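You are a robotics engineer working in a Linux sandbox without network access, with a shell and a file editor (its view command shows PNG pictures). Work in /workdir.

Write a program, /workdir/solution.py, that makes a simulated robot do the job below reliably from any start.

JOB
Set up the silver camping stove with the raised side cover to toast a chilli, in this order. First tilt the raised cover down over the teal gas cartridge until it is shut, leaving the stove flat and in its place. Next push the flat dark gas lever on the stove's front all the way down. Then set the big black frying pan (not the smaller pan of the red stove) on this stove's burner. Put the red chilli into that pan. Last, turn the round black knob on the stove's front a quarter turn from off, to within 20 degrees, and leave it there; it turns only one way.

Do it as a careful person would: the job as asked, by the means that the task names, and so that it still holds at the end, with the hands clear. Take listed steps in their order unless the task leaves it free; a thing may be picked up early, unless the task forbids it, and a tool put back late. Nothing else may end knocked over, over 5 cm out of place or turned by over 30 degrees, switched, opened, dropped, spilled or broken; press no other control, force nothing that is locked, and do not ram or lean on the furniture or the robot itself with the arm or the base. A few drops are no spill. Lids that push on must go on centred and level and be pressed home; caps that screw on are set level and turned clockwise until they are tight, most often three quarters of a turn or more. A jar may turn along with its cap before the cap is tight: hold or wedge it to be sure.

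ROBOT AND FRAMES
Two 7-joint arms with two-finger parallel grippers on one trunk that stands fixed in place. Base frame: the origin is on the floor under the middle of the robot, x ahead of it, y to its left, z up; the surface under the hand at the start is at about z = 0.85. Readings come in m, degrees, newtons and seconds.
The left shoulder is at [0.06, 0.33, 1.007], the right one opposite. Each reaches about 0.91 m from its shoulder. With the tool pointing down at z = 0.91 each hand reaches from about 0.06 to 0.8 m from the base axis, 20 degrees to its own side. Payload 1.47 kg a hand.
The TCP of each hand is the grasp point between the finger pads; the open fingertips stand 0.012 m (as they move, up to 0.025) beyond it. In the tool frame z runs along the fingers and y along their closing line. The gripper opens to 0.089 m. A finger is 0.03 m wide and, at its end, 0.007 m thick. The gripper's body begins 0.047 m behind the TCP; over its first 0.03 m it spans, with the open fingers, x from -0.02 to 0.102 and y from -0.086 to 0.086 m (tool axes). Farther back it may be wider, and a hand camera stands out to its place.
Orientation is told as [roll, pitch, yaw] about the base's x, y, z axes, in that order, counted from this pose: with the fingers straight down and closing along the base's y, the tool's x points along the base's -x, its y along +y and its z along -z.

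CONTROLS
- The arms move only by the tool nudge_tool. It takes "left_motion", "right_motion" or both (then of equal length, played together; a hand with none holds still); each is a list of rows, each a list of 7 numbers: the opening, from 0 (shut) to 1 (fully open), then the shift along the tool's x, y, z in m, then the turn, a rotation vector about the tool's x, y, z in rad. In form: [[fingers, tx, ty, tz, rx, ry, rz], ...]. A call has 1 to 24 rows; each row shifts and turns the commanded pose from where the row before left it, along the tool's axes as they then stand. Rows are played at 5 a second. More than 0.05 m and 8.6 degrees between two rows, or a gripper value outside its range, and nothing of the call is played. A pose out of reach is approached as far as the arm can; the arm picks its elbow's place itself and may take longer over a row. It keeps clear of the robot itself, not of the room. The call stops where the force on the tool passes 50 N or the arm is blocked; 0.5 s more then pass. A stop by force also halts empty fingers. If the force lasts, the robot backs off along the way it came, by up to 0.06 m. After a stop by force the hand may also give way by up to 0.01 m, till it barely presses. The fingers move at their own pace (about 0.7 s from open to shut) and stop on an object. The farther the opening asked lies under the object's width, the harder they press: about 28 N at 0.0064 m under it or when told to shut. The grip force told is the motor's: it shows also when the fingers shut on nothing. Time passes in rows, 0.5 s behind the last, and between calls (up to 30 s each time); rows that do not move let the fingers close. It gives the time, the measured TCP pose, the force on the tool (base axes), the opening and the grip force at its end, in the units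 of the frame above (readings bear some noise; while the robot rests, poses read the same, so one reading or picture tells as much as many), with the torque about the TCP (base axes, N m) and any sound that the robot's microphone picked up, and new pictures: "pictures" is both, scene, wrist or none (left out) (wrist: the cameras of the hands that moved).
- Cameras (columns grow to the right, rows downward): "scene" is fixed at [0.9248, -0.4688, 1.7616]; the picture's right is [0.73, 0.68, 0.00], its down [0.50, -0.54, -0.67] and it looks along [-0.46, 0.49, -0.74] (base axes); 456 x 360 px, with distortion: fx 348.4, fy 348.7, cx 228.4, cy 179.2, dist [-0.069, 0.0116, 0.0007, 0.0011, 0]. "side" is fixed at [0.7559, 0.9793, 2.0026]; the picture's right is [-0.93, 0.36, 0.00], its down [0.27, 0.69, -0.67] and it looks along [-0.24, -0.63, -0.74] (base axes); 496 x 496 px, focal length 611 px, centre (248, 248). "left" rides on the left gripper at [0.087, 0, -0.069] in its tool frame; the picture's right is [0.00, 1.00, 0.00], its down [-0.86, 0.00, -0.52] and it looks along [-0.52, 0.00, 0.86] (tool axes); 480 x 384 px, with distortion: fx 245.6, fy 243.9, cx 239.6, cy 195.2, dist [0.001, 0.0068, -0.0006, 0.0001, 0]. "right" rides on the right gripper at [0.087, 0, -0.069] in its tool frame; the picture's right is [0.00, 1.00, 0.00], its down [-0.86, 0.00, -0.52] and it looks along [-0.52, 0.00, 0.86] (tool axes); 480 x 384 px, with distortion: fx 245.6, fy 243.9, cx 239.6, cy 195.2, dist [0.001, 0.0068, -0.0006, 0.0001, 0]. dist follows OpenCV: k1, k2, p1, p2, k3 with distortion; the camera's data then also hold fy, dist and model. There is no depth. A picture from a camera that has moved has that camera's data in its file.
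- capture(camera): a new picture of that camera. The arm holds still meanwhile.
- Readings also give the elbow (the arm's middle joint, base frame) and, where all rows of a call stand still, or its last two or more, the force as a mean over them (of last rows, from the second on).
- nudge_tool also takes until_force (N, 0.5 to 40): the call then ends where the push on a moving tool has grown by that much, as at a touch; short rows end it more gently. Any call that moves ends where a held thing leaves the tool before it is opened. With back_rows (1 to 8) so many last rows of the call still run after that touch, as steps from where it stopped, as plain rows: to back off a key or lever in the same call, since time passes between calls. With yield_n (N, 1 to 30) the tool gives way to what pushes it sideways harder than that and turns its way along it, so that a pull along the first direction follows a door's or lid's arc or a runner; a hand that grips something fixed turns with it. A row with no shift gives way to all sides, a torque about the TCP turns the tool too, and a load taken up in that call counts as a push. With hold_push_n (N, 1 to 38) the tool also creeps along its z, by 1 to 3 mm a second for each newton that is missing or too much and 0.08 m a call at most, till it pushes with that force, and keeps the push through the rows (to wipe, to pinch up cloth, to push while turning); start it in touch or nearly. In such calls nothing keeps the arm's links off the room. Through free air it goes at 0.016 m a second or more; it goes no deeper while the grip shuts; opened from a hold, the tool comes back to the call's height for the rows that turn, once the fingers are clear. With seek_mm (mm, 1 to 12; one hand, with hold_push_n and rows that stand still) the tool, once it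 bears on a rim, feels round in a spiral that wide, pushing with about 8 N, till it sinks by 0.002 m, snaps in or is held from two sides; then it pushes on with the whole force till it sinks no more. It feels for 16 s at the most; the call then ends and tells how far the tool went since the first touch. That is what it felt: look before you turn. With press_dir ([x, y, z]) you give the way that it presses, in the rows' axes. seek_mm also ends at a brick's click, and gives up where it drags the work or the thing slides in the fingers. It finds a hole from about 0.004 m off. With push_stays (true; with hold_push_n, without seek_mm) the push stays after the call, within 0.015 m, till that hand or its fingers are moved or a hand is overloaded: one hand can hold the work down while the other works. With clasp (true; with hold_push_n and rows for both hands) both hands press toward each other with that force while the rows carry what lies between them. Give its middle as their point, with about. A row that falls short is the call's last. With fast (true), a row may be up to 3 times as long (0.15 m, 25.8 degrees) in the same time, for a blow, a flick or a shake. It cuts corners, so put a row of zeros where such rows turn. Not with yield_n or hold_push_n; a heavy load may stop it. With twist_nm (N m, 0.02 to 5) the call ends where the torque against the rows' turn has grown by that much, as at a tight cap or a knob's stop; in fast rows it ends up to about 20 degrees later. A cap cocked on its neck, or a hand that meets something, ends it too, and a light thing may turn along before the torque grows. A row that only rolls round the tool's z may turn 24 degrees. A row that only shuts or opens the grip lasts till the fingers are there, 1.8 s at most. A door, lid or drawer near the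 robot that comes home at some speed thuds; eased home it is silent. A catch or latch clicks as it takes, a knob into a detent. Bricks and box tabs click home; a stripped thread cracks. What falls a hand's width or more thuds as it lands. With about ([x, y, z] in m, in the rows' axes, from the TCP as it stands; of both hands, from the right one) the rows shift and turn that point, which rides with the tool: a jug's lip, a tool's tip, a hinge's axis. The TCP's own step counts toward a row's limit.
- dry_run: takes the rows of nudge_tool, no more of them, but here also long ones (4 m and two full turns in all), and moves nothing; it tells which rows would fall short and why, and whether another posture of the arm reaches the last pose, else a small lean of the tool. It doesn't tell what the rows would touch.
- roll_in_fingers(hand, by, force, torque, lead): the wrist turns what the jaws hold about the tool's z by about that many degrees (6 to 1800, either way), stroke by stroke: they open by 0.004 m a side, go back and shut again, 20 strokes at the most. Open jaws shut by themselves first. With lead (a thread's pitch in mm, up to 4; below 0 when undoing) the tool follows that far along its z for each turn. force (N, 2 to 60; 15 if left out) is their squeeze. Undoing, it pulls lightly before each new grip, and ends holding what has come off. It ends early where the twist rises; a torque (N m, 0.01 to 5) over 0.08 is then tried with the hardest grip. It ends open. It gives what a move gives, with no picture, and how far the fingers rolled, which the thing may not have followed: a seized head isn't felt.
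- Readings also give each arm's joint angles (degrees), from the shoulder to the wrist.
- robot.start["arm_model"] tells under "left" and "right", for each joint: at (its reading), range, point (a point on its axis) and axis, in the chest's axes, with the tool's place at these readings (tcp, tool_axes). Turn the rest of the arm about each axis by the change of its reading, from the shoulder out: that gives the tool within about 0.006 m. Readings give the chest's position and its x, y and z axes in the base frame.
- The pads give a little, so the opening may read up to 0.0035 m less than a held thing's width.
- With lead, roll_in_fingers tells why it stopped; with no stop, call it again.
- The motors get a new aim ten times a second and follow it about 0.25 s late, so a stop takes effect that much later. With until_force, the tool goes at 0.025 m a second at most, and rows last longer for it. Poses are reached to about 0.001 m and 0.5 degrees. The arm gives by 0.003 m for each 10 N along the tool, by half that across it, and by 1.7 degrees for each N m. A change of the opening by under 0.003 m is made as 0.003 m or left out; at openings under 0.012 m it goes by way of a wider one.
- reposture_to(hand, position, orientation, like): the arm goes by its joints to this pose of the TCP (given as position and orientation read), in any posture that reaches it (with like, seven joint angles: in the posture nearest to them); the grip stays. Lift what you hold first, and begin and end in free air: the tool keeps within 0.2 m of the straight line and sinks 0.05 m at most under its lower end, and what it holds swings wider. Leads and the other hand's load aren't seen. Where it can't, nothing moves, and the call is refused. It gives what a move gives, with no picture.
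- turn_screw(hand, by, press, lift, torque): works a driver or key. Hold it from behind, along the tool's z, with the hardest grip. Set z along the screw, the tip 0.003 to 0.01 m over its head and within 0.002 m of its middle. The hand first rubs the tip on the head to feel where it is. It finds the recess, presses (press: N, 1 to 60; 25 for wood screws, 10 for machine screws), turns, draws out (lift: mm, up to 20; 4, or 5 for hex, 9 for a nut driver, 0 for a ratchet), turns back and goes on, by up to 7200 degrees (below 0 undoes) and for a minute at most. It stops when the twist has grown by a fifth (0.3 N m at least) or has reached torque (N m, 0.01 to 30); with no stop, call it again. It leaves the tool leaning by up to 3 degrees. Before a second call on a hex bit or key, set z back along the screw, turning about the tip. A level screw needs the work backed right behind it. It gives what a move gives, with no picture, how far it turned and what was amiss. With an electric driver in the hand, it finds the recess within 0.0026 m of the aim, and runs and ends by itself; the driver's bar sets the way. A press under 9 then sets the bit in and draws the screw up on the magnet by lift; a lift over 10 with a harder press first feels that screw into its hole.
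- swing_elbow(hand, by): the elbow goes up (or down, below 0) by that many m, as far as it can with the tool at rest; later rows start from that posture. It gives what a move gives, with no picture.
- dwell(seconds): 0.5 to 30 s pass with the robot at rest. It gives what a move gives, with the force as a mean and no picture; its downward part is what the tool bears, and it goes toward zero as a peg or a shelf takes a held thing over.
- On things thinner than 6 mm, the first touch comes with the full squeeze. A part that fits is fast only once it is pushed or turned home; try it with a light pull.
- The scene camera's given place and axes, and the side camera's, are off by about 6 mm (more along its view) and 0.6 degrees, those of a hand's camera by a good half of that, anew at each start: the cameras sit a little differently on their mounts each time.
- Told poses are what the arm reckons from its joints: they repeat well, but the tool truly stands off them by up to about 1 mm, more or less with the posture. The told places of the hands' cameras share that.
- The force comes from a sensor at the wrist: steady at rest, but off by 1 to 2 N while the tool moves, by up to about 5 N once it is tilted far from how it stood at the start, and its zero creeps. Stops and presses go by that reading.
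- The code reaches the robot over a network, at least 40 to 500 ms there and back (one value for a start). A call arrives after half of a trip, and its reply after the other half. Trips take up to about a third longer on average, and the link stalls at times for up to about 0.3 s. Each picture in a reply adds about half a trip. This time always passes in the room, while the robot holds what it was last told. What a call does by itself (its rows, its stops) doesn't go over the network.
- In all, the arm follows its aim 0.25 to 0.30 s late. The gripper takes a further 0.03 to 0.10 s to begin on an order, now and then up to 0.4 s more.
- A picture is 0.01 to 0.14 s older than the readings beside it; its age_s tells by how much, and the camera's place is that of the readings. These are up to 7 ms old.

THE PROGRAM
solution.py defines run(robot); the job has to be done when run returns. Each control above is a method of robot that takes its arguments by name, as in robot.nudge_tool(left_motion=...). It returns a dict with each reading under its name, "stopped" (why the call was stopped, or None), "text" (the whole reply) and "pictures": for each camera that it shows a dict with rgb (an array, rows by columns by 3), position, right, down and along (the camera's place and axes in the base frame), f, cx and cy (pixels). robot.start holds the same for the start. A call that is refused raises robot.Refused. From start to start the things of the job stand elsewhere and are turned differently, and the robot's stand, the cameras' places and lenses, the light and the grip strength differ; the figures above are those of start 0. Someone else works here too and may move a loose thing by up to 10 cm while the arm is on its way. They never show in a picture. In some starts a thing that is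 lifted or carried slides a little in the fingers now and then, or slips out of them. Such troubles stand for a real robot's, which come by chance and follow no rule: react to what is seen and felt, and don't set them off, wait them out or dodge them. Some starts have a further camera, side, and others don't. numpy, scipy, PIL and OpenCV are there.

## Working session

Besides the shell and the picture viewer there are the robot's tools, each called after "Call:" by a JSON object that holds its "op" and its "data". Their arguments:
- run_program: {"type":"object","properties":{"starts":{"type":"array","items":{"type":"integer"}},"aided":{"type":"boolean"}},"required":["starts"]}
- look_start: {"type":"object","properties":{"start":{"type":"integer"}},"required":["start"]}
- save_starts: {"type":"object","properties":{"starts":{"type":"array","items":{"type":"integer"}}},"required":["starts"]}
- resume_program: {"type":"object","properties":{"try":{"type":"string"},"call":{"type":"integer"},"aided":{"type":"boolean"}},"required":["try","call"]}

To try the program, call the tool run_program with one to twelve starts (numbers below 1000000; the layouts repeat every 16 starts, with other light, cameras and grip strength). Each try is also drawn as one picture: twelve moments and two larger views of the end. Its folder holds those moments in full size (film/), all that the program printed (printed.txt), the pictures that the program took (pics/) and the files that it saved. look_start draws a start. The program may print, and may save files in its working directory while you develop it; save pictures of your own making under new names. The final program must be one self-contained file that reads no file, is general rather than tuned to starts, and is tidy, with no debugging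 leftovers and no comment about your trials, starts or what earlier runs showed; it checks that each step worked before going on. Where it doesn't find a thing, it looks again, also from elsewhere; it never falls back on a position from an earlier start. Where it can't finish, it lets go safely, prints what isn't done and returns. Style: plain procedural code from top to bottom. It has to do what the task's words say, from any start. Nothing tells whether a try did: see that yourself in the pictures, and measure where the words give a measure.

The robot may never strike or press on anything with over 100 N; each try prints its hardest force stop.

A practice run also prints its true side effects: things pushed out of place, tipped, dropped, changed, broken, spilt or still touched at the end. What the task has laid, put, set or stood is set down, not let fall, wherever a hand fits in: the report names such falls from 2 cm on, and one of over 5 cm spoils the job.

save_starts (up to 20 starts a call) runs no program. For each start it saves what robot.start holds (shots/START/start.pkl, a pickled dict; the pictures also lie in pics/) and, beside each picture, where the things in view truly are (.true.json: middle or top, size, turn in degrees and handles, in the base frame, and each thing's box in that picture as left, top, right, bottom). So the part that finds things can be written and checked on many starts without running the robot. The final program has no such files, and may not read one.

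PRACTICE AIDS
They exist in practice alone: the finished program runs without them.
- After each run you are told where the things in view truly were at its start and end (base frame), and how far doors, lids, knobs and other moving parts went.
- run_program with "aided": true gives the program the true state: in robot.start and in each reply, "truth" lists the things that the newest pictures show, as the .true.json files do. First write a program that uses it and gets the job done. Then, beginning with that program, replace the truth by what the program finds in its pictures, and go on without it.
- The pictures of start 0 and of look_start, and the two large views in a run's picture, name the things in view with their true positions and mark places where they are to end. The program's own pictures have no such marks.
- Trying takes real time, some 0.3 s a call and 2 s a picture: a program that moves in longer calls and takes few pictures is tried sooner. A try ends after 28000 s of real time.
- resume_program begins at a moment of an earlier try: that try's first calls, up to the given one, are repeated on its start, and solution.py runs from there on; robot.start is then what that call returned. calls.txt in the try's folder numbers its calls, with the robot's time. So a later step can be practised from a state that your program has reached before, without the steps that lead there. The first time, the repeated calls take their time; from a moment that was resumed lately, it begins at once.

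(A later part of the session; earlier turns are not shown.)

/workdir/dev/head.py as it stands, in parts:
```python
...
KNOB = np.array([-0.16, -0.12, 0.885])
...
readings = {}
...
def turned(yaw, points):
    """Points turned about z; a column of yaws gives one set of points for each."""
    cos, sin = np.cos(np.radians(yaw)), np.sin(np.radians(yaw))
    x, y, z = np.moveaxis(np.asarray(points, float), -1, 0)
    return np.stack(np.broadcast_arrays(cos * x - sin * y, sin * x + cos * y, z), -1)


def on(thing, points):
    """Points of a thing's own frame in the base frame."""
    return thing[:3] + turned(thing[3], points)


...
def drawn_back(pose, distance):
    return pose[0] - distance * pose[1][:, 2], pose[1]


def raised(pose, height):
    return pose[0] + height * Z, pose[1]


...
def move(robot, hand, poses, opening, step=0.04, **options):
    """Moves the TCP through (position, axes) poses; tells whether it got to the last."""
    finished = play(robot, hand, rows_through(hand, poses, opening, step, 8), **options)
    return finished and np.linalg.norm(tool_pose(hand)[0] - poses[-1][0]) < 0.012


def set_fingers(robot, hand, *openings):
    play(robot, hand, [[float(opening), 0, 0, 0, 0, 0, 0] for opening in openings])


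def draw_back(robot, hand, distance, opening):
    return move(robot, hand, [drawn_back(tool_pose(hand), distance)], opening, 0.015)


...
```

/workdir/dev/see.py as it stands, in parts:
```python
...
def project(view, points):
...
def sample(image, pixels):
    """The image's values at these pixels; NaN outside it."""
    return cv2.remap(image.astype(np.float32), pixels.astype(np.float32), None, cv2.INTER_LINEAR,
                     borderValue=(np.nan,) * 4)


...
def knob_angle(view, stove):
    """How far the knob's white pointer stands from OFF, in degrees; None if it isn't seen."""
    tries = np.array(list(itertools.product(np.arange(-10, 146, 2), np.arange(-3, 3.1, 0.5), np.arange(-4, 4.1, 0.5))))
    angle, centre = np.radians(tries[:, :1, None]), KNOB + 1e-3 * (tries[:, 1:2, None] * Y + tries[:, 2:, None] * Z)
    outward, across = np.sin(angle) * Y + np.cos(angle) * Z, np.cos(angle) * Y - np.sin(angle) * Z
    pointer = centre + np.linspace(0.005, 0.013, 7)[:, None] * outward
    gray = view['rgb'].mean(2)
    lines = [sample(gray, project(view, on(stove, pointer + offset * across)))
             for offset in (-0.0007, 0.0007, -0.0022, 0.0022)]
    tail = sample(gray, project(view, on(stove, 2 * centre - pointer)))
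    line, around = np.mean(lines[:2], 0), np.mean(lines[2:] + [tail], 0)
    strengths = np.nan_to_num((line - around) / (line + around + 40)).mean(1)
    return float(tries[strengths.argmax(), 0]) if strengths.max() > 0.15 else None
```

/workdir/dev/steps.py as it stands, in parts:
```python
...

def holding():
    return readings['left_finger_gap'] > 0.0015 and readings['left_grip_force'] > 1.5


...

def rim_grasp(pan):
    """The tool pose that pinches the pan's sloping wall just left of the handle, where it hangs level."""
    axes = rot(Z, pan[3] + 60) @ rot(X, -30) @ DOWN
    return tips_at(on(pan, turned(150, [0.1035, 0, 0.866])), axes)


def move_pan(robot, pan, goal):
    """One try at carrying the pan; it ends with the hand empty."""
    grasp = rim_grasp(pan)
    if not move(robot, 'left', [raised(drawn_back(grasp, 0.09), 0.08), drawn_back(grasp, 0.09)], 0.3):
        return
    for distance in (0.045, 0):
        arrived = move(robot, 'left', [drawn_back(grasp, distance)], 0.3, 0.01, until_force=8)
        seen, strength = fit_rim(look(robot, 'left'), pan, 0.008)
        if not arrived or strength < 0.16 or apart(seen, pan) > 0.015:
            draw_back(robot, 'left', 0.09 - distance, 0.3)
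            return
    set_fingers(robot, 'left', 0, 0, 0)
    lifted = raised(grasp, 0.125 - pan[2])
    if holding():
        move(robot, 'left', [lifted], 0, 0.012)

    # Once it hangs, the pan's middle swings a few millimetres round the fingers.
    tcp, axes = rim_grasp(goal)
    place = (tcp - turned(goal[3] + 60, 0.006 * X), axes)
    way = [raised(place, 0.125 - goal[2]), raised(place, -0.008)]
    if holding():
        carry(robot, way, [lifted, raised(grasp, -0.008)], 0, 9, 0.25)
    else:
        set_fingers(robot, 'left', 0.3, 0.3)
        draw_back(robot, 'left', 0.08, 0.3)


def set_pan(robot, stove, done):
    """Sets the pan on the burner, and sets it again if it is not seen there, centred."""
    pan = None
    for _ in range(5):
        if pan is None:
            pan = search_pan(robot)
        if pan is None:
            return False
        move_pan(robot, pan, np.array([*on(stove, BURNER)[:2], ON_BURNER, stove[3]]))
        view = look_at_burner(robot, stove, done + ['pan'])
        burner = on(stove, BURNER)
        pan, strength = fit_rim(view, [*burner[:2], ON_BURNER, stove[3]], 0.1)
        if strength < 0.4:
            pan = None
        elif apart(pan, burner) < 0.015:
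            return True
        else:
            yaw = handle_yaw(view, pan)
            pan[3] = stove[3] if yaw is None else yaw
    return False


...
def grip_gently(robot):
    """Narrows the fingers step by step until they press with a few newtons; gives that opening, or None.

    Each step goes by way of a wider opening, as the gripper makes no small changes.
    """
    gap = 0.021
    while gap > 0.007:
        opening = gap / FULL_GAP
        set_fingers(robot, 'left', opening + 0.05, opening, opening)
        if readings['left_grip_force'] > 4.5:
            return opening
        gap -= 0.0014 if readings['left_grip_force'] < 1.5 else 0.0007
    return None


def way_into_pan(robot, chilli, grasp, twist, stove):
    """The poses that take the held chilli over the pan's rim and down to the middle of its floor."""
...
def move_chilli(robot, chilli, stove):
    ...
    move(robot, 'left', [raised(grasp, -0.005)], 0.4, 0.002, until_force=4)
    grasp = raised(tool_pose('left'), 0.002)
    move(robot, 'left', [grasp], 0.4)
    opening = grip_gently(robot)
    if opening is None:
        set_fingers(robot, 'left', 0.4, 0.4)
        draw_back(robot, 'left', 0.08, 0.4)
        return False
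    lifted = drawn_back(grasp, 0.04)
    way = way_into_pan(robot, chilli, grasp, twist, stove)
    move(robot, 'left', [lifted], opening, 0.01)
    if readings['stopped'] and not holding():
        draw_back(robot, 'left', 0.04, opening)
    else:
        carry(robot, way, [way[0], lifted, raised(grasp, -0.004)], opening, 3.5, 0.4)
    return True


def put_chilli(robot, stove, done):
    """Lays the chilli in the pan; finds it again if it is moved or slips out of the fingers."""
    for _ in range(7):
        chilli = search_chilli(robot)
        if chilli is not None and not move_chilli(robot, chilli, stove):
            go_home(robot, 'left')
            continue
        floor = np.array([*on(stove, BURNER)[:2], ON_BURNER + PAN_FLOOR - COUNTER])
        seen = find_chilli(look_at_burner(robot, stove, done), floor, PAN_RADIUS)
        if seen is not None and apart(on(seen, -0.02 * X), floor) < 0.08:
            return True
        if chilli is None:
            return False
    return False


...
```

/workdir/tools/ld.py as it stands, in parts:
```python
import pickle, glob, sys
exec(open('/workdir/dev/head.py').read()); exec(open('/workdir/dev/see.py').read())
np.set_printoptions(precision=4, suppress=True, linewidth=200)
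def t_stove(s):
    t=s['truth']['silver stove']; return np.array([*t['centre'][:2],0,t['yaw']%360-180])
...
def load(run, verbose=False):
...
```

View /workdir/view/a.png

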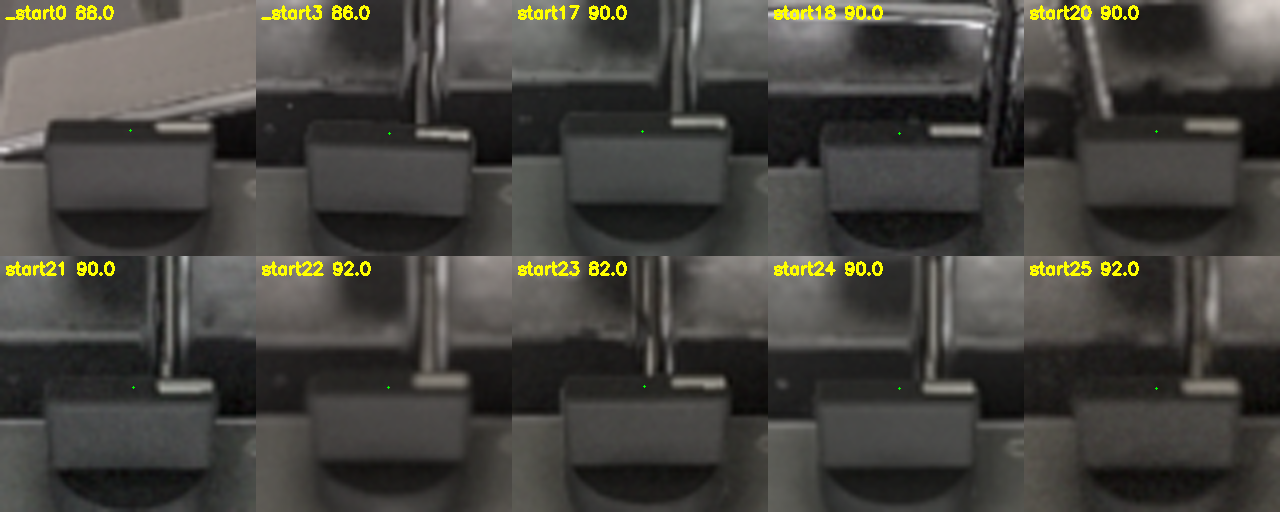

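```bash
cd /workdir && cat > /tmp/k2.py <<'E'
exec(open('/workdir/tools/ld.py').read())
import re
def ka(view, stove, r0, r1, inner, outer, tw, temp):
    tries = np.array(list(itertools.product(np.arange(-10, 146, 2), np.arange(-3, 3.1, 0.5), np.arange(-4, 4.1, 0.5))))
    angle, centre = np.radians(tries[:, :1, None]), KNOB + 1e-3 * (tries[:, 1:2, None] * Y + tries[:, 2:, None] * Z)
    outward, across = np.sin(angle) * Y + np.cos(angle) * Z, np.cos(angle) * Y - np.sin(angle) * Z
    pointer = centre + np.linspace(r0, r1, 7)[:, None] * outward
    gray = view['rgb'].mean(2)
    lines = [sample(gray, project(view, on(stove, pointer + offset * across))) for offset in (-inner, inner, -outer, outer)]
    tail = sample(gray, project(view, on(stove, 2 * centre - pointer)))
    line, around = np.mean(lines[:2], 0), (lines[2]+lines[3]+tw*tail)/(2+tw)
    s = np.nan_to_num((line - around) / (line + around + 40)).mean(1)
    if temp==0: return tries[s.argmax(),0], s.max()
    top = s > temp*s.max()
    return tries[top,0].mean(), s.max()
D=[]
T={'0':89.7,'3':87.1,'17':89.2,'18':89.4,'20':90.1,'21':89.9,'22':90.1,'23':91,'24':90.2,'25':89.8}
for run in sorted(glob.glob('runs/01[45]_*')):
    S=[pickle.load(open(f,'rb')) for f in sorted(glob.glob(run+'/shot*.pkl'))]
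    L=open(run+'/log.txt').read()
    sts=[np.array(x.split(),float) for x in re.findall(r'= fit_stove \[([^\]]*)\]',L)[-2:]]
    ks=[s for s in S if s['tag'].startswith('turn_knob')]
    for s,st,t in zip(ks,sts,(0,T[run.split('start')[1]])):
        D.append((dict(s['pic'],position=s['pic']['position']+s['pose'][1]@s['mount']),st,t))
for run in sorted(glob.glob('runs/01[23]_*')):
    for s in load(run):
        if 'knobview' in s['tag'] or s['tag'].startswith('knob'):
            k=s['truth']['silver stove knob']
            D.append((s['view'],t_stove(s),[v for kk,v in k.items() if kk in('turned','angle','turned_to','value','turned_to_deg')] or k))
print(len(D), D[-1][2])
pickle.dump(D,open('/tmp/D.pkl','wb'))
E
python3 /tmp/k2.py
```

```text
40 {'name': 'silver stove knob', 'centre': [0.351, -0.207, 0.885], 'handles': [[0.345, -0.207, 0.885]], 'moves': 'turns', 'axis': [-1.0, 0.04, 0.0], 'pivot': [0.362, -0.207, 0.885], 'now': 89.0, 'shut_open': [0.0, 140.0]}
```

```bash
cd /workdir && cat >> /tmp/k2.py <<'E'
D=[(v,st,t['now'] if isinstance(t,dict) else t) for v,st,t in D]
print([t for _,_,t in D])
for args in [(0.005,0.013,0.0007,0.0022,1,0),(0.005,0.013,0.0007,0.0022,1,0.93),(0.005,0.013,0.0007,0.0022,1,0.85),(0.005,0.0138,0.0005,0.002,0.3,0.9),(0.005,0.0138,0.0005,0.0018,1,0.9),(0.005,0.0138,0.0007,0.0022,0.3,0.95)]:
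    R=np.array([ka(v,st,*args) for v,st,t in D]); e=R[:,0]-[t for _,_,t in D]
    print(args,'sd %.1f'%e.std(),'min %.1f max %.1f'%(e.min(),e.max()),'smin %.2f'%R[:,1].min())
E
python3 /tmp/k2.py
```

```text
40 {'name': 'silver stove knob', 'centre': [0.351, -0.207, 0.885], 'handles': [[0.345, -0.207, 0.885]], 'moves': 'turns', 'axis': [-1.0, 0.04, 0.0], 'pivot': [0.362, -0.207, 0.885], 'now': 89.0, 'shut_open': [0.0, 140.0]}
[0, 89.7, 0, 87.1, 0, 89.2, 0, 89.4, 0, 90.1, 0, 89.9, 0, 90.1, 0, 91, 0, 90.2, 0, 89.8, 0.0, 89.0, 0.0, 90.6, 0.0, 88.7, 0.0, 89.7, 0.0, 90.9, 0.0, 86.2, 0.0, 89.3, 0.0, 90.0, 0.0, 89.9, 0.0, 89.0]
(0.005, 0.013, 0.0007, 0.0022, 1, 0) sd 2.8 min -10.9 max 2.3 smin 0.26
(0.005, 0.013, 0.0007, 0.0022, 1, 0.93) sd 2.3 min -11.9 max 1.7 smin 0.26
(0.005, 0.013, 0.0007, 0.0022, 1, 0.85) sd 2.1 min -8.4 max 2.1 smin 0.26
(0.005, 0.0138, 0.0005, 0.002, 0.3, 0.9) sd 1.5 min -6.9 max 1.9 smin 0.20
(0.005, 0.0138, 0.0005, 0.0018, 1, 0.9) sd 2.4 min -11.9 max 1.6 smin 0.22
(0.005, 0.0138, 0.0007, 0.0022, 0.3, 0.95) sd 1.7 min -8.4 max 2.2 smin 0.21
```

```bash
cd /workdir && sed -i 's/def ka(view, stove, r0, r1, inner, outer, tw, temp):/def ka(view, stove, r0, r1, inner, outer, tw, temp, k=1):/; s/on(stove, 2 \* centre - pointer)/on(stove, centre - k*(pointer-centre))/; s/^for args in .*/for args in [(0.005,0.0135,0.0005,0.002,1,t,k) for t in (0,0.9) for k in (1,0.5,0.25,0)]+[(0.005,0.0135,0.0007,0.0022,1,t,k) for t in (0,0.9) for k in (0.25,0)]:/' /tmp/k2.py && python3 /tmp/k2.py | tail -12
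```

```text
(0.005, 0.0135, 0.0005, 0.002, 1, 0, 1) sd 2.8 min -10.9 max 2.6 smin 0.25
(0.005, 0.0135, 0.0005, 0.002, 1, 0, 0.5) sd 2.4 min -10.9 max 2.6 smin 0.25
(0.005, 0.0135, 0.0005, 0.002, 1, 0, 0.25) sd 2.7 min -10.9 max 5.9 smin 0.25
(0.005, 0.0135, 0.0005, 0.002, 1, 0, 0) sd 2.1 min -5.0 max 5.9 smin 0.25
(0.005, 0.0135, 0.0005, 0.002, 1, 0.9, 1) sd 2.2 min -11.0 max 1.9 smin 0.25
(0.005, 0.0135, 0.0005, 0.002, 1, 0.9, 0.5) sd 1.9 min -8.6 max 2.2 smin 0.25
(0.005, 0.0135, 0.0005, 0.002, 1, 0.9, 0.25) sd 1.6 min -7.4 max 2.5 smin 0.25
(0.005, 0.0135, 0.0005, 0.002, 1, 0.9, 0) sd 1.4 min -5.1 max 3.0 smin 0.25
(0.005, 0.0135, 0.0007, 0.0022, 1, 0, 0.25) sd 2.5 min -10.9 max 4.1 smin 0.26
(0.005, 0.0135, 0.0007, 0.0022, 1, 0, 0) sd 1.9 min -3.0 max 4.1 smin 0.26
(0.005, 0.0135, 0.0007, 0.0022, 1, 0.9, 0.25) sd 1.6 min -7.0 max 2.1 smin 0.26
(0.005, 0.0135, 0.0007, 0.0022, 1, 0.9, 0) sd 1.3 min -4.8 max 2.8 smin 0.26
```

```bash
cd /workdir && python3 - <<'E'
s=open('dev/see.py').read()
a=s.index("    pointer = centre + np.linspace(0.005")
s=s[:a]+'''    pointer = centre + np.linspace(0.005, 0.0135, 7)[:, None] * outward
    gray = view['rgb'].mean(2)
    lines = [sample(gray, project(view, on(stove, pointer + offset * across)))
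             for offset in (-0.0007, 0.0007, -0.0022, 0.0022)]
    hub = sample(gray, project(view, on(stove, centre)))
    line, around = (lines[0] + lines[1]) / 2, (lines[2] + lines[3] + hub) / 3
    strengths = np.nan_to_num((line - around) / (line + around + 40)).mean(1)
    return np.median(tries[strengths > 0.9 * strengths.max(), 0]) if strengths.max() > 0.15 else None


'''
open('dev/see.py','w').write(s)

s=open('dev/steps.py').read()
a=s.index("def holding():"); b=s.index("def rim_grasp")
s=s[:a]+'''def fingers_apart():
    return readings['left_finger_gap'] > 0.0015


def carry(robot, way, opening, force, release):
    """Carries the gripped thing along a way whose two ends lie just under where it rests.

    It is set down by touch and let go: at the far end, or where it came from if it slips or the
    way can't be followed.
    """
    for index in range(1, len(way) - 1):
        if not move(robot, 'left', [way[index]], opening, 0.012 if index == 1 else 0.025):
            set_fingers(robot, 'left', opening, opening, opening, opening)
            way = way[:index][::-1]
            for pose in way[:-1] if fingers_apart() else []:
                move(robot, 'left', [pose], opening, 0.025)
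            break
    if fingers_apart():
        move(robot, 'left', [way[-1]], opening, 0.003, until_force=force)
    set_fingers(robot, 'left', release, release, release)
    draw_back(robot, 'left', 0.08, release)


'''+s[b:]
a=s.index("    set_fingers(robot, 'left', 0, 0, 0)"); b=s.index("def set_pan")
s=s[:a]+'''    set_fingers(robot, 'left', 0, 0, 0)
    if not fingers_apart():
        set_fingers(robot, 'left', 0.3, 0.3)
        draw_back(robot, 'left', 0.08, 0.3)
        return

    # Once it hangs, the pan's middle swings a few millimetres round the fingers.
    tcp, axes = rim_grasp(goal)
    place = (tcp - turned(goal[3] + 60, 0.006 * X), axes)
    way = [raised(grasp, -0.008), raised(grasp, 0.125 - pan[2]), raised(place, 0.125 - goal[2]), raised(place, -0.008)]
    carry(robot, way, 0, 9, 0.25)


'''+s[b:]
s=s.replace('''        if readings['left_grip_force'] > 4.5:
            return opening
''','''        if readings['left_grip_force'] > 4.5:
            set_fingers(robot, 'left', opening, opening, opening)
            if readings['left_grip_force'] > 4:
                return opening
''')
s=s.replace('''    """Narrows the fingers step by step until they press with a few newtons; gives that opening, or None.
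''','''    """Narrows the fingers step by step until they keep pressing with a few newtons; gives that opening, or None.
''')
a=s.index("    lifted = drawn_back(grasp, 0.04)"); b=s.index("def put_chilli")
s=s[:a]+'''    way = [raised(grasp, -0.004), drawn_back(grasp, 0.04)] + way_into_pan(robot, chilli, grasp, twist, stove)
    carry(robot, way, opening, 3.5, 0.4)
    return True


'''+s[b:]
open('dev/steps.py','w').write(s)
E
cat dev/head.py dev/see.py dev/steps.py dev/tail.py > solution.py && python3 -c "import solution" && rm -f log.txt && python3 - <<'E'
exec(open('/workdir/tools/ld.py').read())
D=pickle.load(open('/tmp/D.pkl','rb'))
print([round(float(knob_angle(v,st)-(t['now'] if isinstance(t,dict) else t)),0) for v,st,t in D])
E
```

```text
[0.0, 0.0, 0.0, -3.0, 0.0, 1.0, 2.0, -1.0, 0.0, -0.0, 0.0, 2.0, 0.0, 2.0, 0.0, -1.0, 0.0, 2.0, 0.0, 0.0, 0.0, -1.0, 0.0, 1.0, -1.0, -1.0, 0.0, 0.0, 0.0, -5.0, 0.0, 2.0, 0.0, 1.0, 0.0, 2.0, 0.0, 0.0, 0.0, 1.0]
```

Call:
{"op": "run_program", "data": {"starts": [26,27,28,29,30,31,23,19]}}

```text
start 26: the program ran to its end; ended at 216 s after 133 calls; force stops 0; side effects: none; picture: runs/016_start26/film.png
truly, at the start (base frame, m): silver stove cartridge cover middle [0.612, -0.277, 0.96], turned to 70.1 degrees (shut 0.0, open 110.0); silver stove gas lever middle [0.465, -0.159, 0.898], slid to 0.0 (shut 0.0, open 0.022); frying pan middle [0.535, 0.25, 0.884], turned 180.0 degrees; silver stove ring top [0.613, -0.069, 0.931], turned -179.0 degrees; chilli middle [0.714, 0.493, 0.86], turned 26.0 degrees; silver stove knob middle [0.469, -0.226, 0.885], turned to 0.0 degrees (shut 0.0, open 140.0); silver stove middle [0.613, -0.104, 0.894], turned -179.0 degrees; silver stove gas valve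 middle [0.512, -0.225, 0.895], slid to 0.0 (shut 0.0, open 0.011); gas cartridge middle [0.615, -0.224, 0.902], turned -9.0 degrees
truly, at the end (base frame, m): silver stove cartridge cover middle [0.612, -0.226, 0.934], turned to -0.0 degrees (shut 0.0, open 110.0); silver stove gas lever middle [0.466, -0.159, 0.876], slid to 0.022 (shut 0.0, open 0.022); frying pan middle [0.526, -0.074, 0.965], turned -175.0 degrees; silver stove ring top [0.613, -0.069, 0.931], turned -179.0 degrees; chilli middle [0.607, -0.067, 0.945], turned -25.0 degrees; silver stove knob middle [0.469, -0.226, 0.885], turned to 89.7 degrees (shut 0.0, open 140.0); silver stove middle [0.613, -0.104, 0.894], turned -179.0 degrees; silver stove gas valve middle [0.523, -0.225, 0.895], slid to 0.011 (shut 0.0, open 0.011); gas cartridge middle [0.615, -0.224, 0.902], turned 38.0 degrees; wooden spoon middle [0.48, 0.5, 0.858], turned -85.0 degrees
truly, parts that move: silver stove cartridge cover turns from 0 (shut) to 110 (open) degrees: 70.1 at the start, -0 to 70.1 on the way, -0 at the end; silver stove gas lever slides from 0 (shut) to 22 (open) mm: 0 at the start, 0 to 22 on the way, 22 at the end; silver stove knob turns from 0 (shut) to 140 (open) degrees: 0 at the start, 0 to 89.7 on the way, 89.7 at the end; silver stove gas valve slides from 0 (shut) to 11 (open) mm: 0 at the start, 0 to 11 on the way, 11 at the end; silver stove cartridge clamp slides from 0 (shut) to 12 (open) mm: 0 at the start, 0 to 12.2 on the way, 12.2 at the end
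All five steps are done.

start 27: the program ran to its end; ended at 236 s after 142 calls; force stops 0; side effects: none; picture: runs/016_start27/film.png
truly, at the start (base frame, m): silver stove cartridge cover middle [0.56, -0.272, 0.96], turned to 70.1 degrees (shut 0.0, open 110.0); silver stove gas lever middle [0.417, -0.15, 0.898], slid to 0.0 (shut 0.0, open 0.022); frying pan middle [0.585, 0.25, 0.884], turned 180.0 degrees; silver stove ring top [0.566, -0.064, 0.931], turned 179.0 degrees; chilli middle [0.779, 0.516, 0.86], turned 179.0 degrees; silver stove knob middle [0.418, -0.217, 0.885], turned to 0.0 degrees (shut 0.0, open 140.0); silver stove middle [0.566, -0.099, 0.894], turned 179.0 degrees; silver stove gas valve middle [0.462, -0.218, 0.895], slid to 0.0 (shut 0.0, open 0.011); gas cartridge middle [0.564, -0.219, 0.902], turned -10.0 degrees
truly, at the end (base frame, m): silver stove cartridge cover middle [0.561, -0.221, 0.934], turned to -0.0 degrees (shut 0.0, open 110.0); silver stove gas lever middle [0.417, -0.15, 0.876], slid to 0.022 (shut 0.0, open 0.022); frying pan middle [0.479, -0.067, 0.965], turned -177.0 degrees; silver stove ring top [0.566, -0.064, 0.931], turned 179.0 degrees; chilli middle [0.568, -0.06, 0.941], turned 136.0 degrees; silver stove knob middle [0.418, -0.217, 0.885], turned to 90.2 degrees (shut 0.0, open 140.0); silver stove middle [0.566, -0.099, 0.894], turned 179.0 degrees; wooden spoon middle [0.53, 0.5, 0.858], turned -85.0 degrees
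truly, parts that move: silver stove cartridge cover turns from 0 (shut) to 110 (open) degrees: 70.1 at the start, -0 to 70.1 on the way, -0 at the end; silver stove gas lever slides from 0 (shut) to 22 (open) mm: 0 at the start, 0 to 22 on the way, 22 at the end; silver stove knob turns from 0 (shut) to 140 (open) degrees: 0 at the start, 0 to 90.2 on the way, 90.2 at the end; silver stove gas valve slides from 0 (shut) to 11 (open) mm: 0 at the start, 0 to 11 on the way, 11 at the end; silver stove cartridge clamp slides from 0 (shut) to 12 (open) mm: 0 at the start, 0 to 12.2 on the way, 12.2 at the end
All five steps are done.

start 28: the program ran to its end; ended at 226 s after 128 calls; force stops 0; side effects: none; picture: runs/016_start28/film.png
truly, at the start (base frame, m): silver stove cartridge cover middle [0.562, -0.316, 0.96], turned to 70.0 degrees (shut 0.0, open 110.0); silver stove gas lever middle [0.417, -0.196, 0.898], slid to 0.0 (shut 0.0, open 0.022); frying pan middle [0.485, 0.2, 0.884], turned 180.0 degrees; silver stove ring top [0.565, -0.108, 0.931], turned 180.0 degrees; chilli middle [0.72, 0.454, 0.86], turned -148.0 degrees; silver stove knob middle [0.42, -0.263, 0.885], turned to 0.0 degrees (shut 0.0, open 140.0); silver stove middle [0.565, -0.143, 0.894], turned 180.0 degrees; silver stove gas valve middle [0.463, -0.263, 0.895], slid to 0.0 (shut 0.0, open 0.011); gas cartridge middle [0.565, -0.263, 0.902], turned 7.0 degrees; wooden spoon middle [0.43, 0.45, 0.858], turned -85.0 degrees; garlic clove middle [0.719, 0.052, 0.856], turned -130.0 degrees
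truly, at the end (base frame, m): silver stove cartridge cover middle [0.562, -0.265, 0.934], turned to -0.0 degrees (shut 0.0, open 110.0); silver stove gas lever middle [0.417, -0.196, 0.876], slid to 0.022 (shut 0.0, open 0.022); frying pan middle [0.478, -0.112, 0.965], turned -176.0 degrees; silver stove ring top [0.565, -0.108, 0.931], turned 180.0 degrees; chilli middle [0.563, -0.115, 0.942], turned 163.0 degrees; silver stove knob middle [0.42, -0.263, 0.885], turned to 90.7 degrees (shut 0.0, open 140.0); silver stove middle [0.565, -0.143, 0.894], turned 180.0 degrees; silver stove gas valve middle [0.474, -0.263, 0.895], slid to 0.011 (shut 0.0, open 0.011); gas cartridge middle [0.566, -0.263, 0.902], turned 44.0 degrees; wooden spoon middle [0.43, 0.45, 0.858], turned -85.0 degrees; silver stove cartridge clamp middle [0.658, -0.263, 0.908], slid to 0.0122 (shut 0.0, open 0.012); tongs middle [0.534, 0.493, 0.865], turned -95.0 degrees
truly, parts that move: silver stove cartridge cover turns from 0 (shut) to 110 (open) degrees: 70 at the start, -0 to 70 on the way, -0 at the end; silver stove gas lever slides from 0 (shut) to 22 (open) mm: 0 at the start, 0 to 22 on the way, 22 at the end; silver stove knob turns from 0 (shut) to 140 (open) degrees: 0 at the start, 0 to 90.7 on the way, 90.7 at the end; silver stove gas valve slides from 0 (shut) to 11 (open) mm: 0 at the start, 0 to 11 on the way, 11 at the end; silver stove cartridge clamp slides from 0 (shut) to 12 (open) mm: 0 at the start, 0 to 12.2 on the way, 12.2 at the end
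All five steps are done.

start 29: the program ran to its end; ended at 186 s after 128 calls; force stops 0; side effects: none; picture: runs/016_start29/film.png
truly, at the start (base frame, m): silver stove cartridge cover middle [0.512, -0.266, 0.96], turned to 70.0 degrees (shut 0.0, open 110.0); silver stove gas lever middle [0.367, -0.146, 0.898], slid to 0.0 (shut 0.0, open 0.022); frying pan middle [0.435, 0.25, 0.884], turned 180.0 degrees; silver stove ring top [0.515, -0.058, 0.931], turned 180.0 degrees; chilli middle [0.632, 0.456, 0.86], turned -122.0 degrees; silver stove knob middle [0.37, -0.213, 0.885], turned to 0.0 degrees (shut 0.0, open 140.0); silver stove middle [0.515, -0.093, 0.894], turned 180.0 degrees; silver stove gas valve middle [0.413, -0.213, 0.895], slid to 0.0 (shut 0.0, open 0.011); gas cartridge middle [0.515, -0.213, 0.902], turned 7.0 degrees; silver stove cartridge clamp middle [0.62, -0.213, 0.908], slid to 0.0 (shut 0.0, open 0.012)
truly, at the end (base frame, m): silver stove cartridge cover middle [0.512, -0.215, 0.934], turned to -0.0 degrees (shut 0.0, open 110.0); silver stove gas lever middle [0.367, -0.146, 0.876], slid to 0.022 (shut 0.0, open 0.022); frying pan middle [0.427, -0.06, 0.965], turned -177.0 degrees; silver stove ring top [0.515, -0.058, 0.931], turned 180.0 degrees; chilli middle [0.513, -0.063, 0.942], turned -173.0 degrees; silver stove knob middle [0.37, -0.213, 0.885], turned to 89.3 degrees (shut 0.0, open 140.0); silver stove middle [0.515, -0.093, 0.894], turned 180.0 degrees; silver stove gas valve middle [0.424, -0.213, 0.895], slid to 0.011 (shut 0.0, open 0.011); gas cartridge middle [0.516, -0.213, 0.902], turned 34.0 degrees; silver stove cartridge clamp middle [0.608, -0.213, 0.908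], slid to 0.0122 (shut 0.0, open 0.012); lemongrass stalk middle [0.519, -0.479, 0.858], turned 167.0 degrees; wooden spoon middle [0.38, 0.5, 0.858], turned -85.0 degrees; lemongrass stalk middle [0.529, -0.514, 0.857], turned 172.0 degrees
truly, parts that move: silver stove cartridge cover turns from 0 (shut) to 110 (open) degrees: 70 at the start, -0 to 70 on the way, -0 at the end; silver stove gas lever slides from 0 (shut) to 22 (open) mm: 0 at the start, 0 to 22 on the way, 22 at the end; silver stove knob turns from 0 (shut) to 140 (open) degrees: 0 at the start, 0 to 89.3 on the way, 89.3 at the end; silver stove gas valve slides from 0 (shut) to 11 (open) mm: 0 at the start, 0 to 11 on the way, 11 at the end; silver stove cartridge clamp slides from 0 (shut) to 12 (open) mm: 0 at the start, 0 to 12.2 on the way, 12.2 at the end
All five steps are done.

start 30: the program ran to its end; ended at 212 s after 161 calls; force stops 0; side effects: none; picture: runs/016_start30/film.png
truly, at the start (base frame, m): silver stove cartridge cover middle [0.612, -0.316, 0.96], turned to 70.0 degrees (shut 0.0, open 110.0); silver stove gas lever middle [0.467, -0.196, 0.898], slid to 0.0 (shut 0.0, open 0.022); frying pan middle [0.535, 0.2, 0.884], turned 180.0 degrees; silver stove ring top [0.615, -0.108, 0.931], turned 180.0 degrees; chilli middle [0.668, 0.443, 0.86], turned -85.0 degrees; silver stove knob middle [0.47, -0.263, 0.885], turned to 0.0 degrees (shut 0.0, open 140.0); silver stove middle [0.615, -0.143, 0.894], turned 180.0 degrees
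truly, at the end (base frame, m): silver stove cartridge cover middle [0.612, -0.265, 0.934], turned to -0.0 degrees (shut 0.0, open 110.0); silver stove gas lever middle [0.467, -0.196, 0.876], slid to 0.022 (shut 0.0, open 0.022); frying pan middle [0.532, -0.118, 0.965], turned -176.0 degrees; silver stove ring top [0.615, -0.108, 0.931], turned 180.0 degrees; chilli middle [0.613, -0.105, 0.942], turned -127.0 degrees; silver stove knob middle [0.47, -0.263, 0.885], turned to 89.2 degrees (shut 0.0, open 140.0); silver stove middle [0.615, -0.143, 0.894], turned 180.0 degrees; wooden spoon middle [0.48, 0.45, 0.858], turned -85.0 degrees
truly, parts that move: silver stove cartridge cover turns from 0 (shut) to 110 (open) degrees: 70 at the start, -0 to 70 on the way, -0 at the end; silver stove gas lever slides from 0 (shut) to 22 (open) mm: 0 at the start, 0 to 22 on the way, 22 at the end; silver stove knob turns from 0 (shut) to 140 (open) degrees: 0 at the start, 0 to 89.2 on the way, 89.2 at the end; silver stove gas valve slides from 0 (shut) to 11 (open) mm: 0 at the start, 0 to 11 on the way, 11 at the end; silver stove cartridge clamp slides from 0 (shut) to 12 (open) mm: 0 at the start, 0 to 12.2 on the way, 12.2 at the end
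All five steps are done.

start 31: the program ran to its end; ended at 171 s after 130 calls; force stops 0; side effects: none; picture: runs/016_start31/film.png
truly, at the start (base frame, m): silver stove cartridge cover middle [0.512, -0.266, 0.96], turned to 70.0 degrees (shut 0.0, open 110.0); silver stove gas lever middle [0.367, -0.146, 0.898], slid to 0.0 (shut 0.0, open 0.022); frying pan middle [0.435, 0.25, 0.884], turned 180.0 degrees; silver stove ring top [0.515, -0.058, 0.931], turned 180.0 degrees; chilli middle [0.712, 0.441, 0.86], turned -76.0 degrees; silver stove knob middle [0.37, -0.213, 0.885], turned to 0.0 degrees (shut 0.0, open 140.0); silver stove middle [0.515, -0.093, 0.894], turned 180.0 degrees; silver stove gas valve middle [0.413, -0.213, 0.895], slid to 0.0 (shut 0.0, open 0.011); gas cartridge middle [0.515, -0.213, 0.902], turned 7.0 degrees; silver stove cartridge clamp middle [0.62, -0.213, 0.908], slid to 0.0 (shut 0.0, open 0.012)
truly, at the end (base frame, m): silver stove cartridge cover middle [0.512, -0.215, 0.934], turned to -0.0 degrees (shut 0.0, open 110.0); silver stove gas lever middle [0.367, -0.146, 0.876], slid to 0.022 (shut 0.0, open 0.022); frying pan middle [0.428, -0.066, 0.965], turned -177.0 degrees; silver stove ring top [0.515, -0.058, 0.931], turned 180.0 degrees; chilli middle [0.514, -0.055, 0.942], turned -124.0 degrees; silver stove knob middle [0.37, -0.213, 0.885], turned to 89.3 degrees (shut 0.0, open 140.0); silver stove middle [0.515, -0.093, 0.894], turned 180.0 degrees; silver stove gas valve middle [0.424, -0.213, 0.895], slid to 0.011 (shut 0.0, open 0.011); gas cartridge middle [0.516, -0.213, 0.902], turned 49.0 degrees; silver stove cartridge clamp middle [0.608, -0.213, 0.908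], slid to 0.0122 (shut 0.0, open 0.012); lemongrass stalk middle [0.519, -0.479, 0.858], turned 167.0 degrees; wooden spoon middle [0.38, 0.5, 0.858], turned -85.0 degrees; lemongrass stalk middle [0.529, -0.514, 0.857], turned 172.0 degrees
truly, parts that move: silver stove cartridge cover turns from 0 (shut) to 110 (open) degrees: 70 at the start, -0 to 70 on the way, -0 at the end; silver stove gas lever slides from 0 (shut) to 22 (open) mm: 0 at the start, 0 to 22 on the way, 22 at the end; silver stove knob turns from 0 (shut) to 140 (open) degrees: 0 at the start, 0 to 89.3 on the way, 89.3 at the end; silver stove gas valve slides from 0 (shut) to 11 (open) mm: 0 at the start, 0 to 11 on the way, 11 at the end; silver stove cartridge clamp slides from 0 (shut) to 12 (open) mm: 0 at the start, 0 to 12.2 on the way, 12.2 at the end
All five steps are done.

start 23: the program ran to its end; ended at 177 s after 130 calls; force stops 0; side effects: none; picture: runs/016_start23/film.png
truly, at the start (base frame, m): silver stove cartridge cover middle [0.492, -0.266, 0.96], turned to 70.1 degrees (shut 0.0, open 110.0); silver stove gas lever middle [0.351, -0.14, 0.898], slid to 0.0 (shut 0.0, open 0.022); frying pan middle [0.435, 0.25, 0.884], turned 180.0 degrees; silver stove ring top [0.503, -0.058, 0.931], turned 178.0 degrees; chilli middle [0.733, 0.462, 0.86], turned -83.0 degrees; silver stove knob middle [0.351, -0.207, 0.885], turned to 0.0 degrees (shut 0.0, open 140.0); silver stove middle [0.501, -0.093, 0.894], turned 178.0 degrees; silver stove gas valve middle [0.395, -0.209, 0.895], slid to 0.0 (shut 0.0, open 0.011); gas cartridge middle [0.497, -0.213, 0.902], turned -12.0 degrees; silver stove cartridge clamp middle [0.602,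 -0.217, 0.908], slid to 0.0 (shut 0.0, open 0.012); garlic clove middle [0.669, 0.102, 0.856], turned -130.0 degrees
truly, at the end (base frame, m): silver stove cartridge cover middle [0.494, -0.214, 0.934], turned to -0.0 degrees (shut 0.0, open 110.0); silver stove gas lever middle [0.351, -0.14, 0.876], slid to 0.022 (shut 0.0, open 0.022); frying pan middle [0.417, -0.058, 0.965], turned -180.0 degrees; silver stove ring top [0.503, -0.058, 0.931], turned 178.0 degrees; chilli middle [0.501, -0.056, 0.942], turned -134.0 degrees; silver stove knob middle [0.351, -0.207, 0.885], turned to 89.1 degrees (shut 0.0, open 140.0); silver stove middle [0.501, -0.093, 0.894], turned 178.0 degrees; lemongrass stalk middle [0.519, -0.479, 0.858], turned 167.0 degrees; wooden spoon middle [0.38, 0.5, 0.858], turned -85.0 degrees; lemongrass stalk middle [0.529, -0.514, 0.857], turned 172.0 degrees
truly, parts that move: silver stove cartridge cover turns from 0 (shut) to 110 (open) degrees: 70.1 at the start, -0 to 70.1 on the way, -0 at the end; silver stove gas lever slides from 0 (shut) to 22 (open) mm: 0 at the start, 0 to 22 on the way, 22 at the end; silver stove knob turns from 0 (shut) to 140 (open) degrees: 0 at the start, 0 to 89.1 on the way, 89.1 at the end; silver stove gas valve slides from 0 (shut) to 11 (open) mm: 0 at the start, 0 to 11 on the way, 11 at the end; silver stove cartridge clamp slides from 0 (shut) to 12 (open) mm: 0 at the start, 0 to 12.2 on the way, 12.2 at the end
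All five steps are done.

start 19: the program ran to its end; ended at 246 s after 142 calls; force stops 0; side effects: none; picture: runs/016_start19/film.png
truly, at the start (base frame, m): silver stove cartridge cover middle [0.512, -0.316, 0.96], turned to 70.0 degrees (shut 0.0, open 110.0); silver stove gas lever middle [0.367, -0.196, 0.898], slid to 0.0 (shut 0.0, open 0.022); frying pan middle [0.435, 0.2, 0.884], turned 180.0 degrees; silver stove ring top [0.515, -0.108, 0.931], turned 180.0 degrees; chilli middle [0.587, 0.462, 0.86], turned -140.0 degrees; silver stove knob middle [0.37, -0.263, 0.885], turned to 0.0 degrees (shut 0.0, open 140.0); silver stove middle [0.515, -0.143, 0.894], turned 180.0 degrees; chopping block middle [0.538, -0.755, 0.87], turned 180.0 degrees; lemongrass stalk middle [0.529, -0.564, 0.857], turned 172.0 degrees; lemongrass stalk middle [0.519, -0.529, 0.858], turned 167.0 degrees; silver stove gas valve middle [0.413, -0.263, 0.895], slid to 0.0 (shut 0.0, open 0.011); gas cartridge middle [0.515, -0.263, 0.902], turned 7.0 degrees
truly, at the end (base frame, m): silver stove cartridge cover middle [0.512, -0.265, 0.934], turned to -0.0 degrees (shut 0.0, open 110.0); silver stove gas lever middle [0.367, -0.196, 0.876], slid to 0.022 (shut 0.0, open 0.022); frying pan middle [0.428, -0.113, 0.965], turned -176.0 degrees; silver stove ring top [0.515, -0.108, 0.931], turned 180.0 degrees; chilli middle [0.514, -0.104, 0.942], turned 171.0 degrees; silver stove knob middle [0.37, -0.263, 0.885], turned to 90.0 degrees (shut 0.0, open 140.0); silver stove middle [0.515, -0.143, 0.894], turned 180.0 degrees; silver stove gas valve middle [0.424, -0.263, 0.895], slid to 0.011 (shut 0.0, open 0.011); gas cartridge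 middle [0.516, -0.263, 0.902], turned 45.0 degrees; silver stove cartridge clamp middle [0.608, -0.263, 0.908], slid to 0.0122 (shut 0.0, open 0.012); wooden spoon middle [0.38, 0.45, 0.858], turned -85.0 degrees; tongs middle [0.484, 0.493, 0.865], turned -95.0 degrees; lemongrass stalk middle [0.519, -0.529, 0.858], turned 167.0 degrees
truly, parts that move: silver stove cartridge cover turns from 0 (shut) to 110 (open) degrees: 70 at the start, -0 to 70 on the way, -0 at the end; silver stove gas lever slides from 0 (shut) to 22 (open) mm: 0 at the start, 0 to 22 on the way, 22 at the end; silver stove knob turns from 0 (shut) to 140 (open) degrees: 0 at the start, 0 to 90 on the way, 90 at the end; silver stove gas valve slides from 0 (shut) to 11 (open) mm: 0 at the start, 0 to 11 on the way, 11 at the end; silver stove cartridge clamp slides from 0 (shut) to 12 (open) mm: 0 at the start, 0 to 12.2 on the way, 12.2 at the end
All five steps are done.
```

```bash
cd /workdir && cat > tools/scan.py <<'E'
import sys, glob, re
for run in sorted(sum((glob.glob(a) for a in sys.argv[1:]), [])):
    L=open(run+'/log.txt').read().split('\n'); out=[]
    n=lambda k: sum(k in l for l in L)
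    grips=[]
    for i,l in enumerate(L):
        m=re.match(r'(\S+) ([\d.]+) (\[.*?\]) (\[.*?\]) F (\[.*?\]) gap ([\d.]+) ([\d.]+)',l)
        if m:
            who,t,p,o,F,gap,gf=m.groups(); F=eval(F); gap=float(gap); gf=float(gf)
            expected = who in ('shut_cover/move','push_lever/move','move_pan/carry/move','move_chilli/carry/move','put_chilli/move_chilli/move','turn_knob/move') and 'changed by' in l
            if 'STOP' in l and not expected: out.append('%s %s %s gap %s %s %s'%(who,t,p,gap,gf,l[l.index('STOP'):][:80]))
            if 'heard' in l and who!='shut_cover/move': out.append('%s %s %s'%(who,t,l[l.index('heard'):]))
            if max(map(abs,F))>8: out.append('%s %s F %s'%(who,t,F))
            if ('chilli' in who or 'grip_gently' in who) and gf>8: out.append('%s %s grip %s gap %s'%(who,t,gf,gap))
            if who=='move_pan/carry/move' and 'STOP' in l and abs(eval(p)[2]-0.9685)>0.003: out.append('pan down at %s'%p)
            if who=='move_chilli/carry/move' and 'STOP' in l and abs(eval(p)[2]-0.9615)>0.003: out.append('chilli down at %s %s'%(p,o))
            if who=='put_chilli/move_chilli/move' and 'STOP' in l and eval(p)[2]>0.879: out.append('approach stop at %s'%p)
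            if who=='move_chilli/carry/move': grips.append(gf)
        if l.startswith('  = ') and l.endswith('None'): out.append(l.strip())
    mo=re.findall(r'mount_offset.*float32\(([\d.]{4})',"\n".join(L))
    print(run.split('/')[-1],'mount',mo,'chilli searches',n('search_chilli\n')+sum(l.endswith('search_chilli') for l in L),'pan',sum(l.endswith('search_pan') for l in L),'knob',[l.split()[-1] for l in L if 'knob_angle' in l],'grip',(min(grips),max(grips)) if grips else None)
    for o in out: print('    ',o)
E
python3 tools/scan.py 'runs/016_*'
```

```text
016_start19 mount ['0.77', '0.78'] chilli searches 2 pan 2 knob ['2.0', '92.0'] grip (5.0, 7.2)
     = find_chilli None
016_start23 mount ['0.78', '0.79'] chilli searches 1 pan 2 knob ['0.0', '90.0'] grip (6.1, 6.6)
016_start26 mount ['0.75', '0.84'] chilli searches 1 pan 2 knob ['0.0', '91.0'] grip (3.9, 6.1)
016_start27 mount ['0.81', '0.81'] chilli searches 1 pan 2 knob ['0.0', '91.0'] grip (6.5, 6.6)
     g/grip_gently/set_fingers 158.7 grip 27.4 gap 0.0164
     g/grip_gently/set_fingers 159.6 [0.7573, 0.5159, 0.8788] gap 0.0156 0.0 STOP stopped in row 1 (left hand): the held thing left the tool; the comman 
016_start28 mount ['0.79', '0.80'] chilli searches 1 pan 2 knob ['-2.0', '92.0'] grip (4.3, 5.9)
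016_start29 mount ['0.82', '0.77'] chilli searches 1 pan 2 knob ['0.0', '92.0'] grip (3.6, 5.3)
     g/grip_gently/set_fingers 126.2 [0.6224, 0.4383, 0.8773] gap 0.0167 0.3 STOP stopped in row 3 (left hand): the held thing left the tool; the comman 
016_start30 mount ['0.80', '0.84'] chilli searches 1 pan 4 knob ['0.0', '88.0'] grip (5.6, 6.2)
     move_pan/carry/move 73.1 [0.5196, 0.2603, 0.9613] gap 0.0 22.4 STOP stopped in row 7 (left hand): the held thing left the tool; the comman 
     pan down at [0.5196, 0.2603, 0.9613]
     pan down at [0.5109, -0.0573, 0.9747]
016_start31 mount ['0.80', '0.81'] chilli searches 1 pan 2 knob ['0.0', '90.0'] grip (4.0, 4.8)
```

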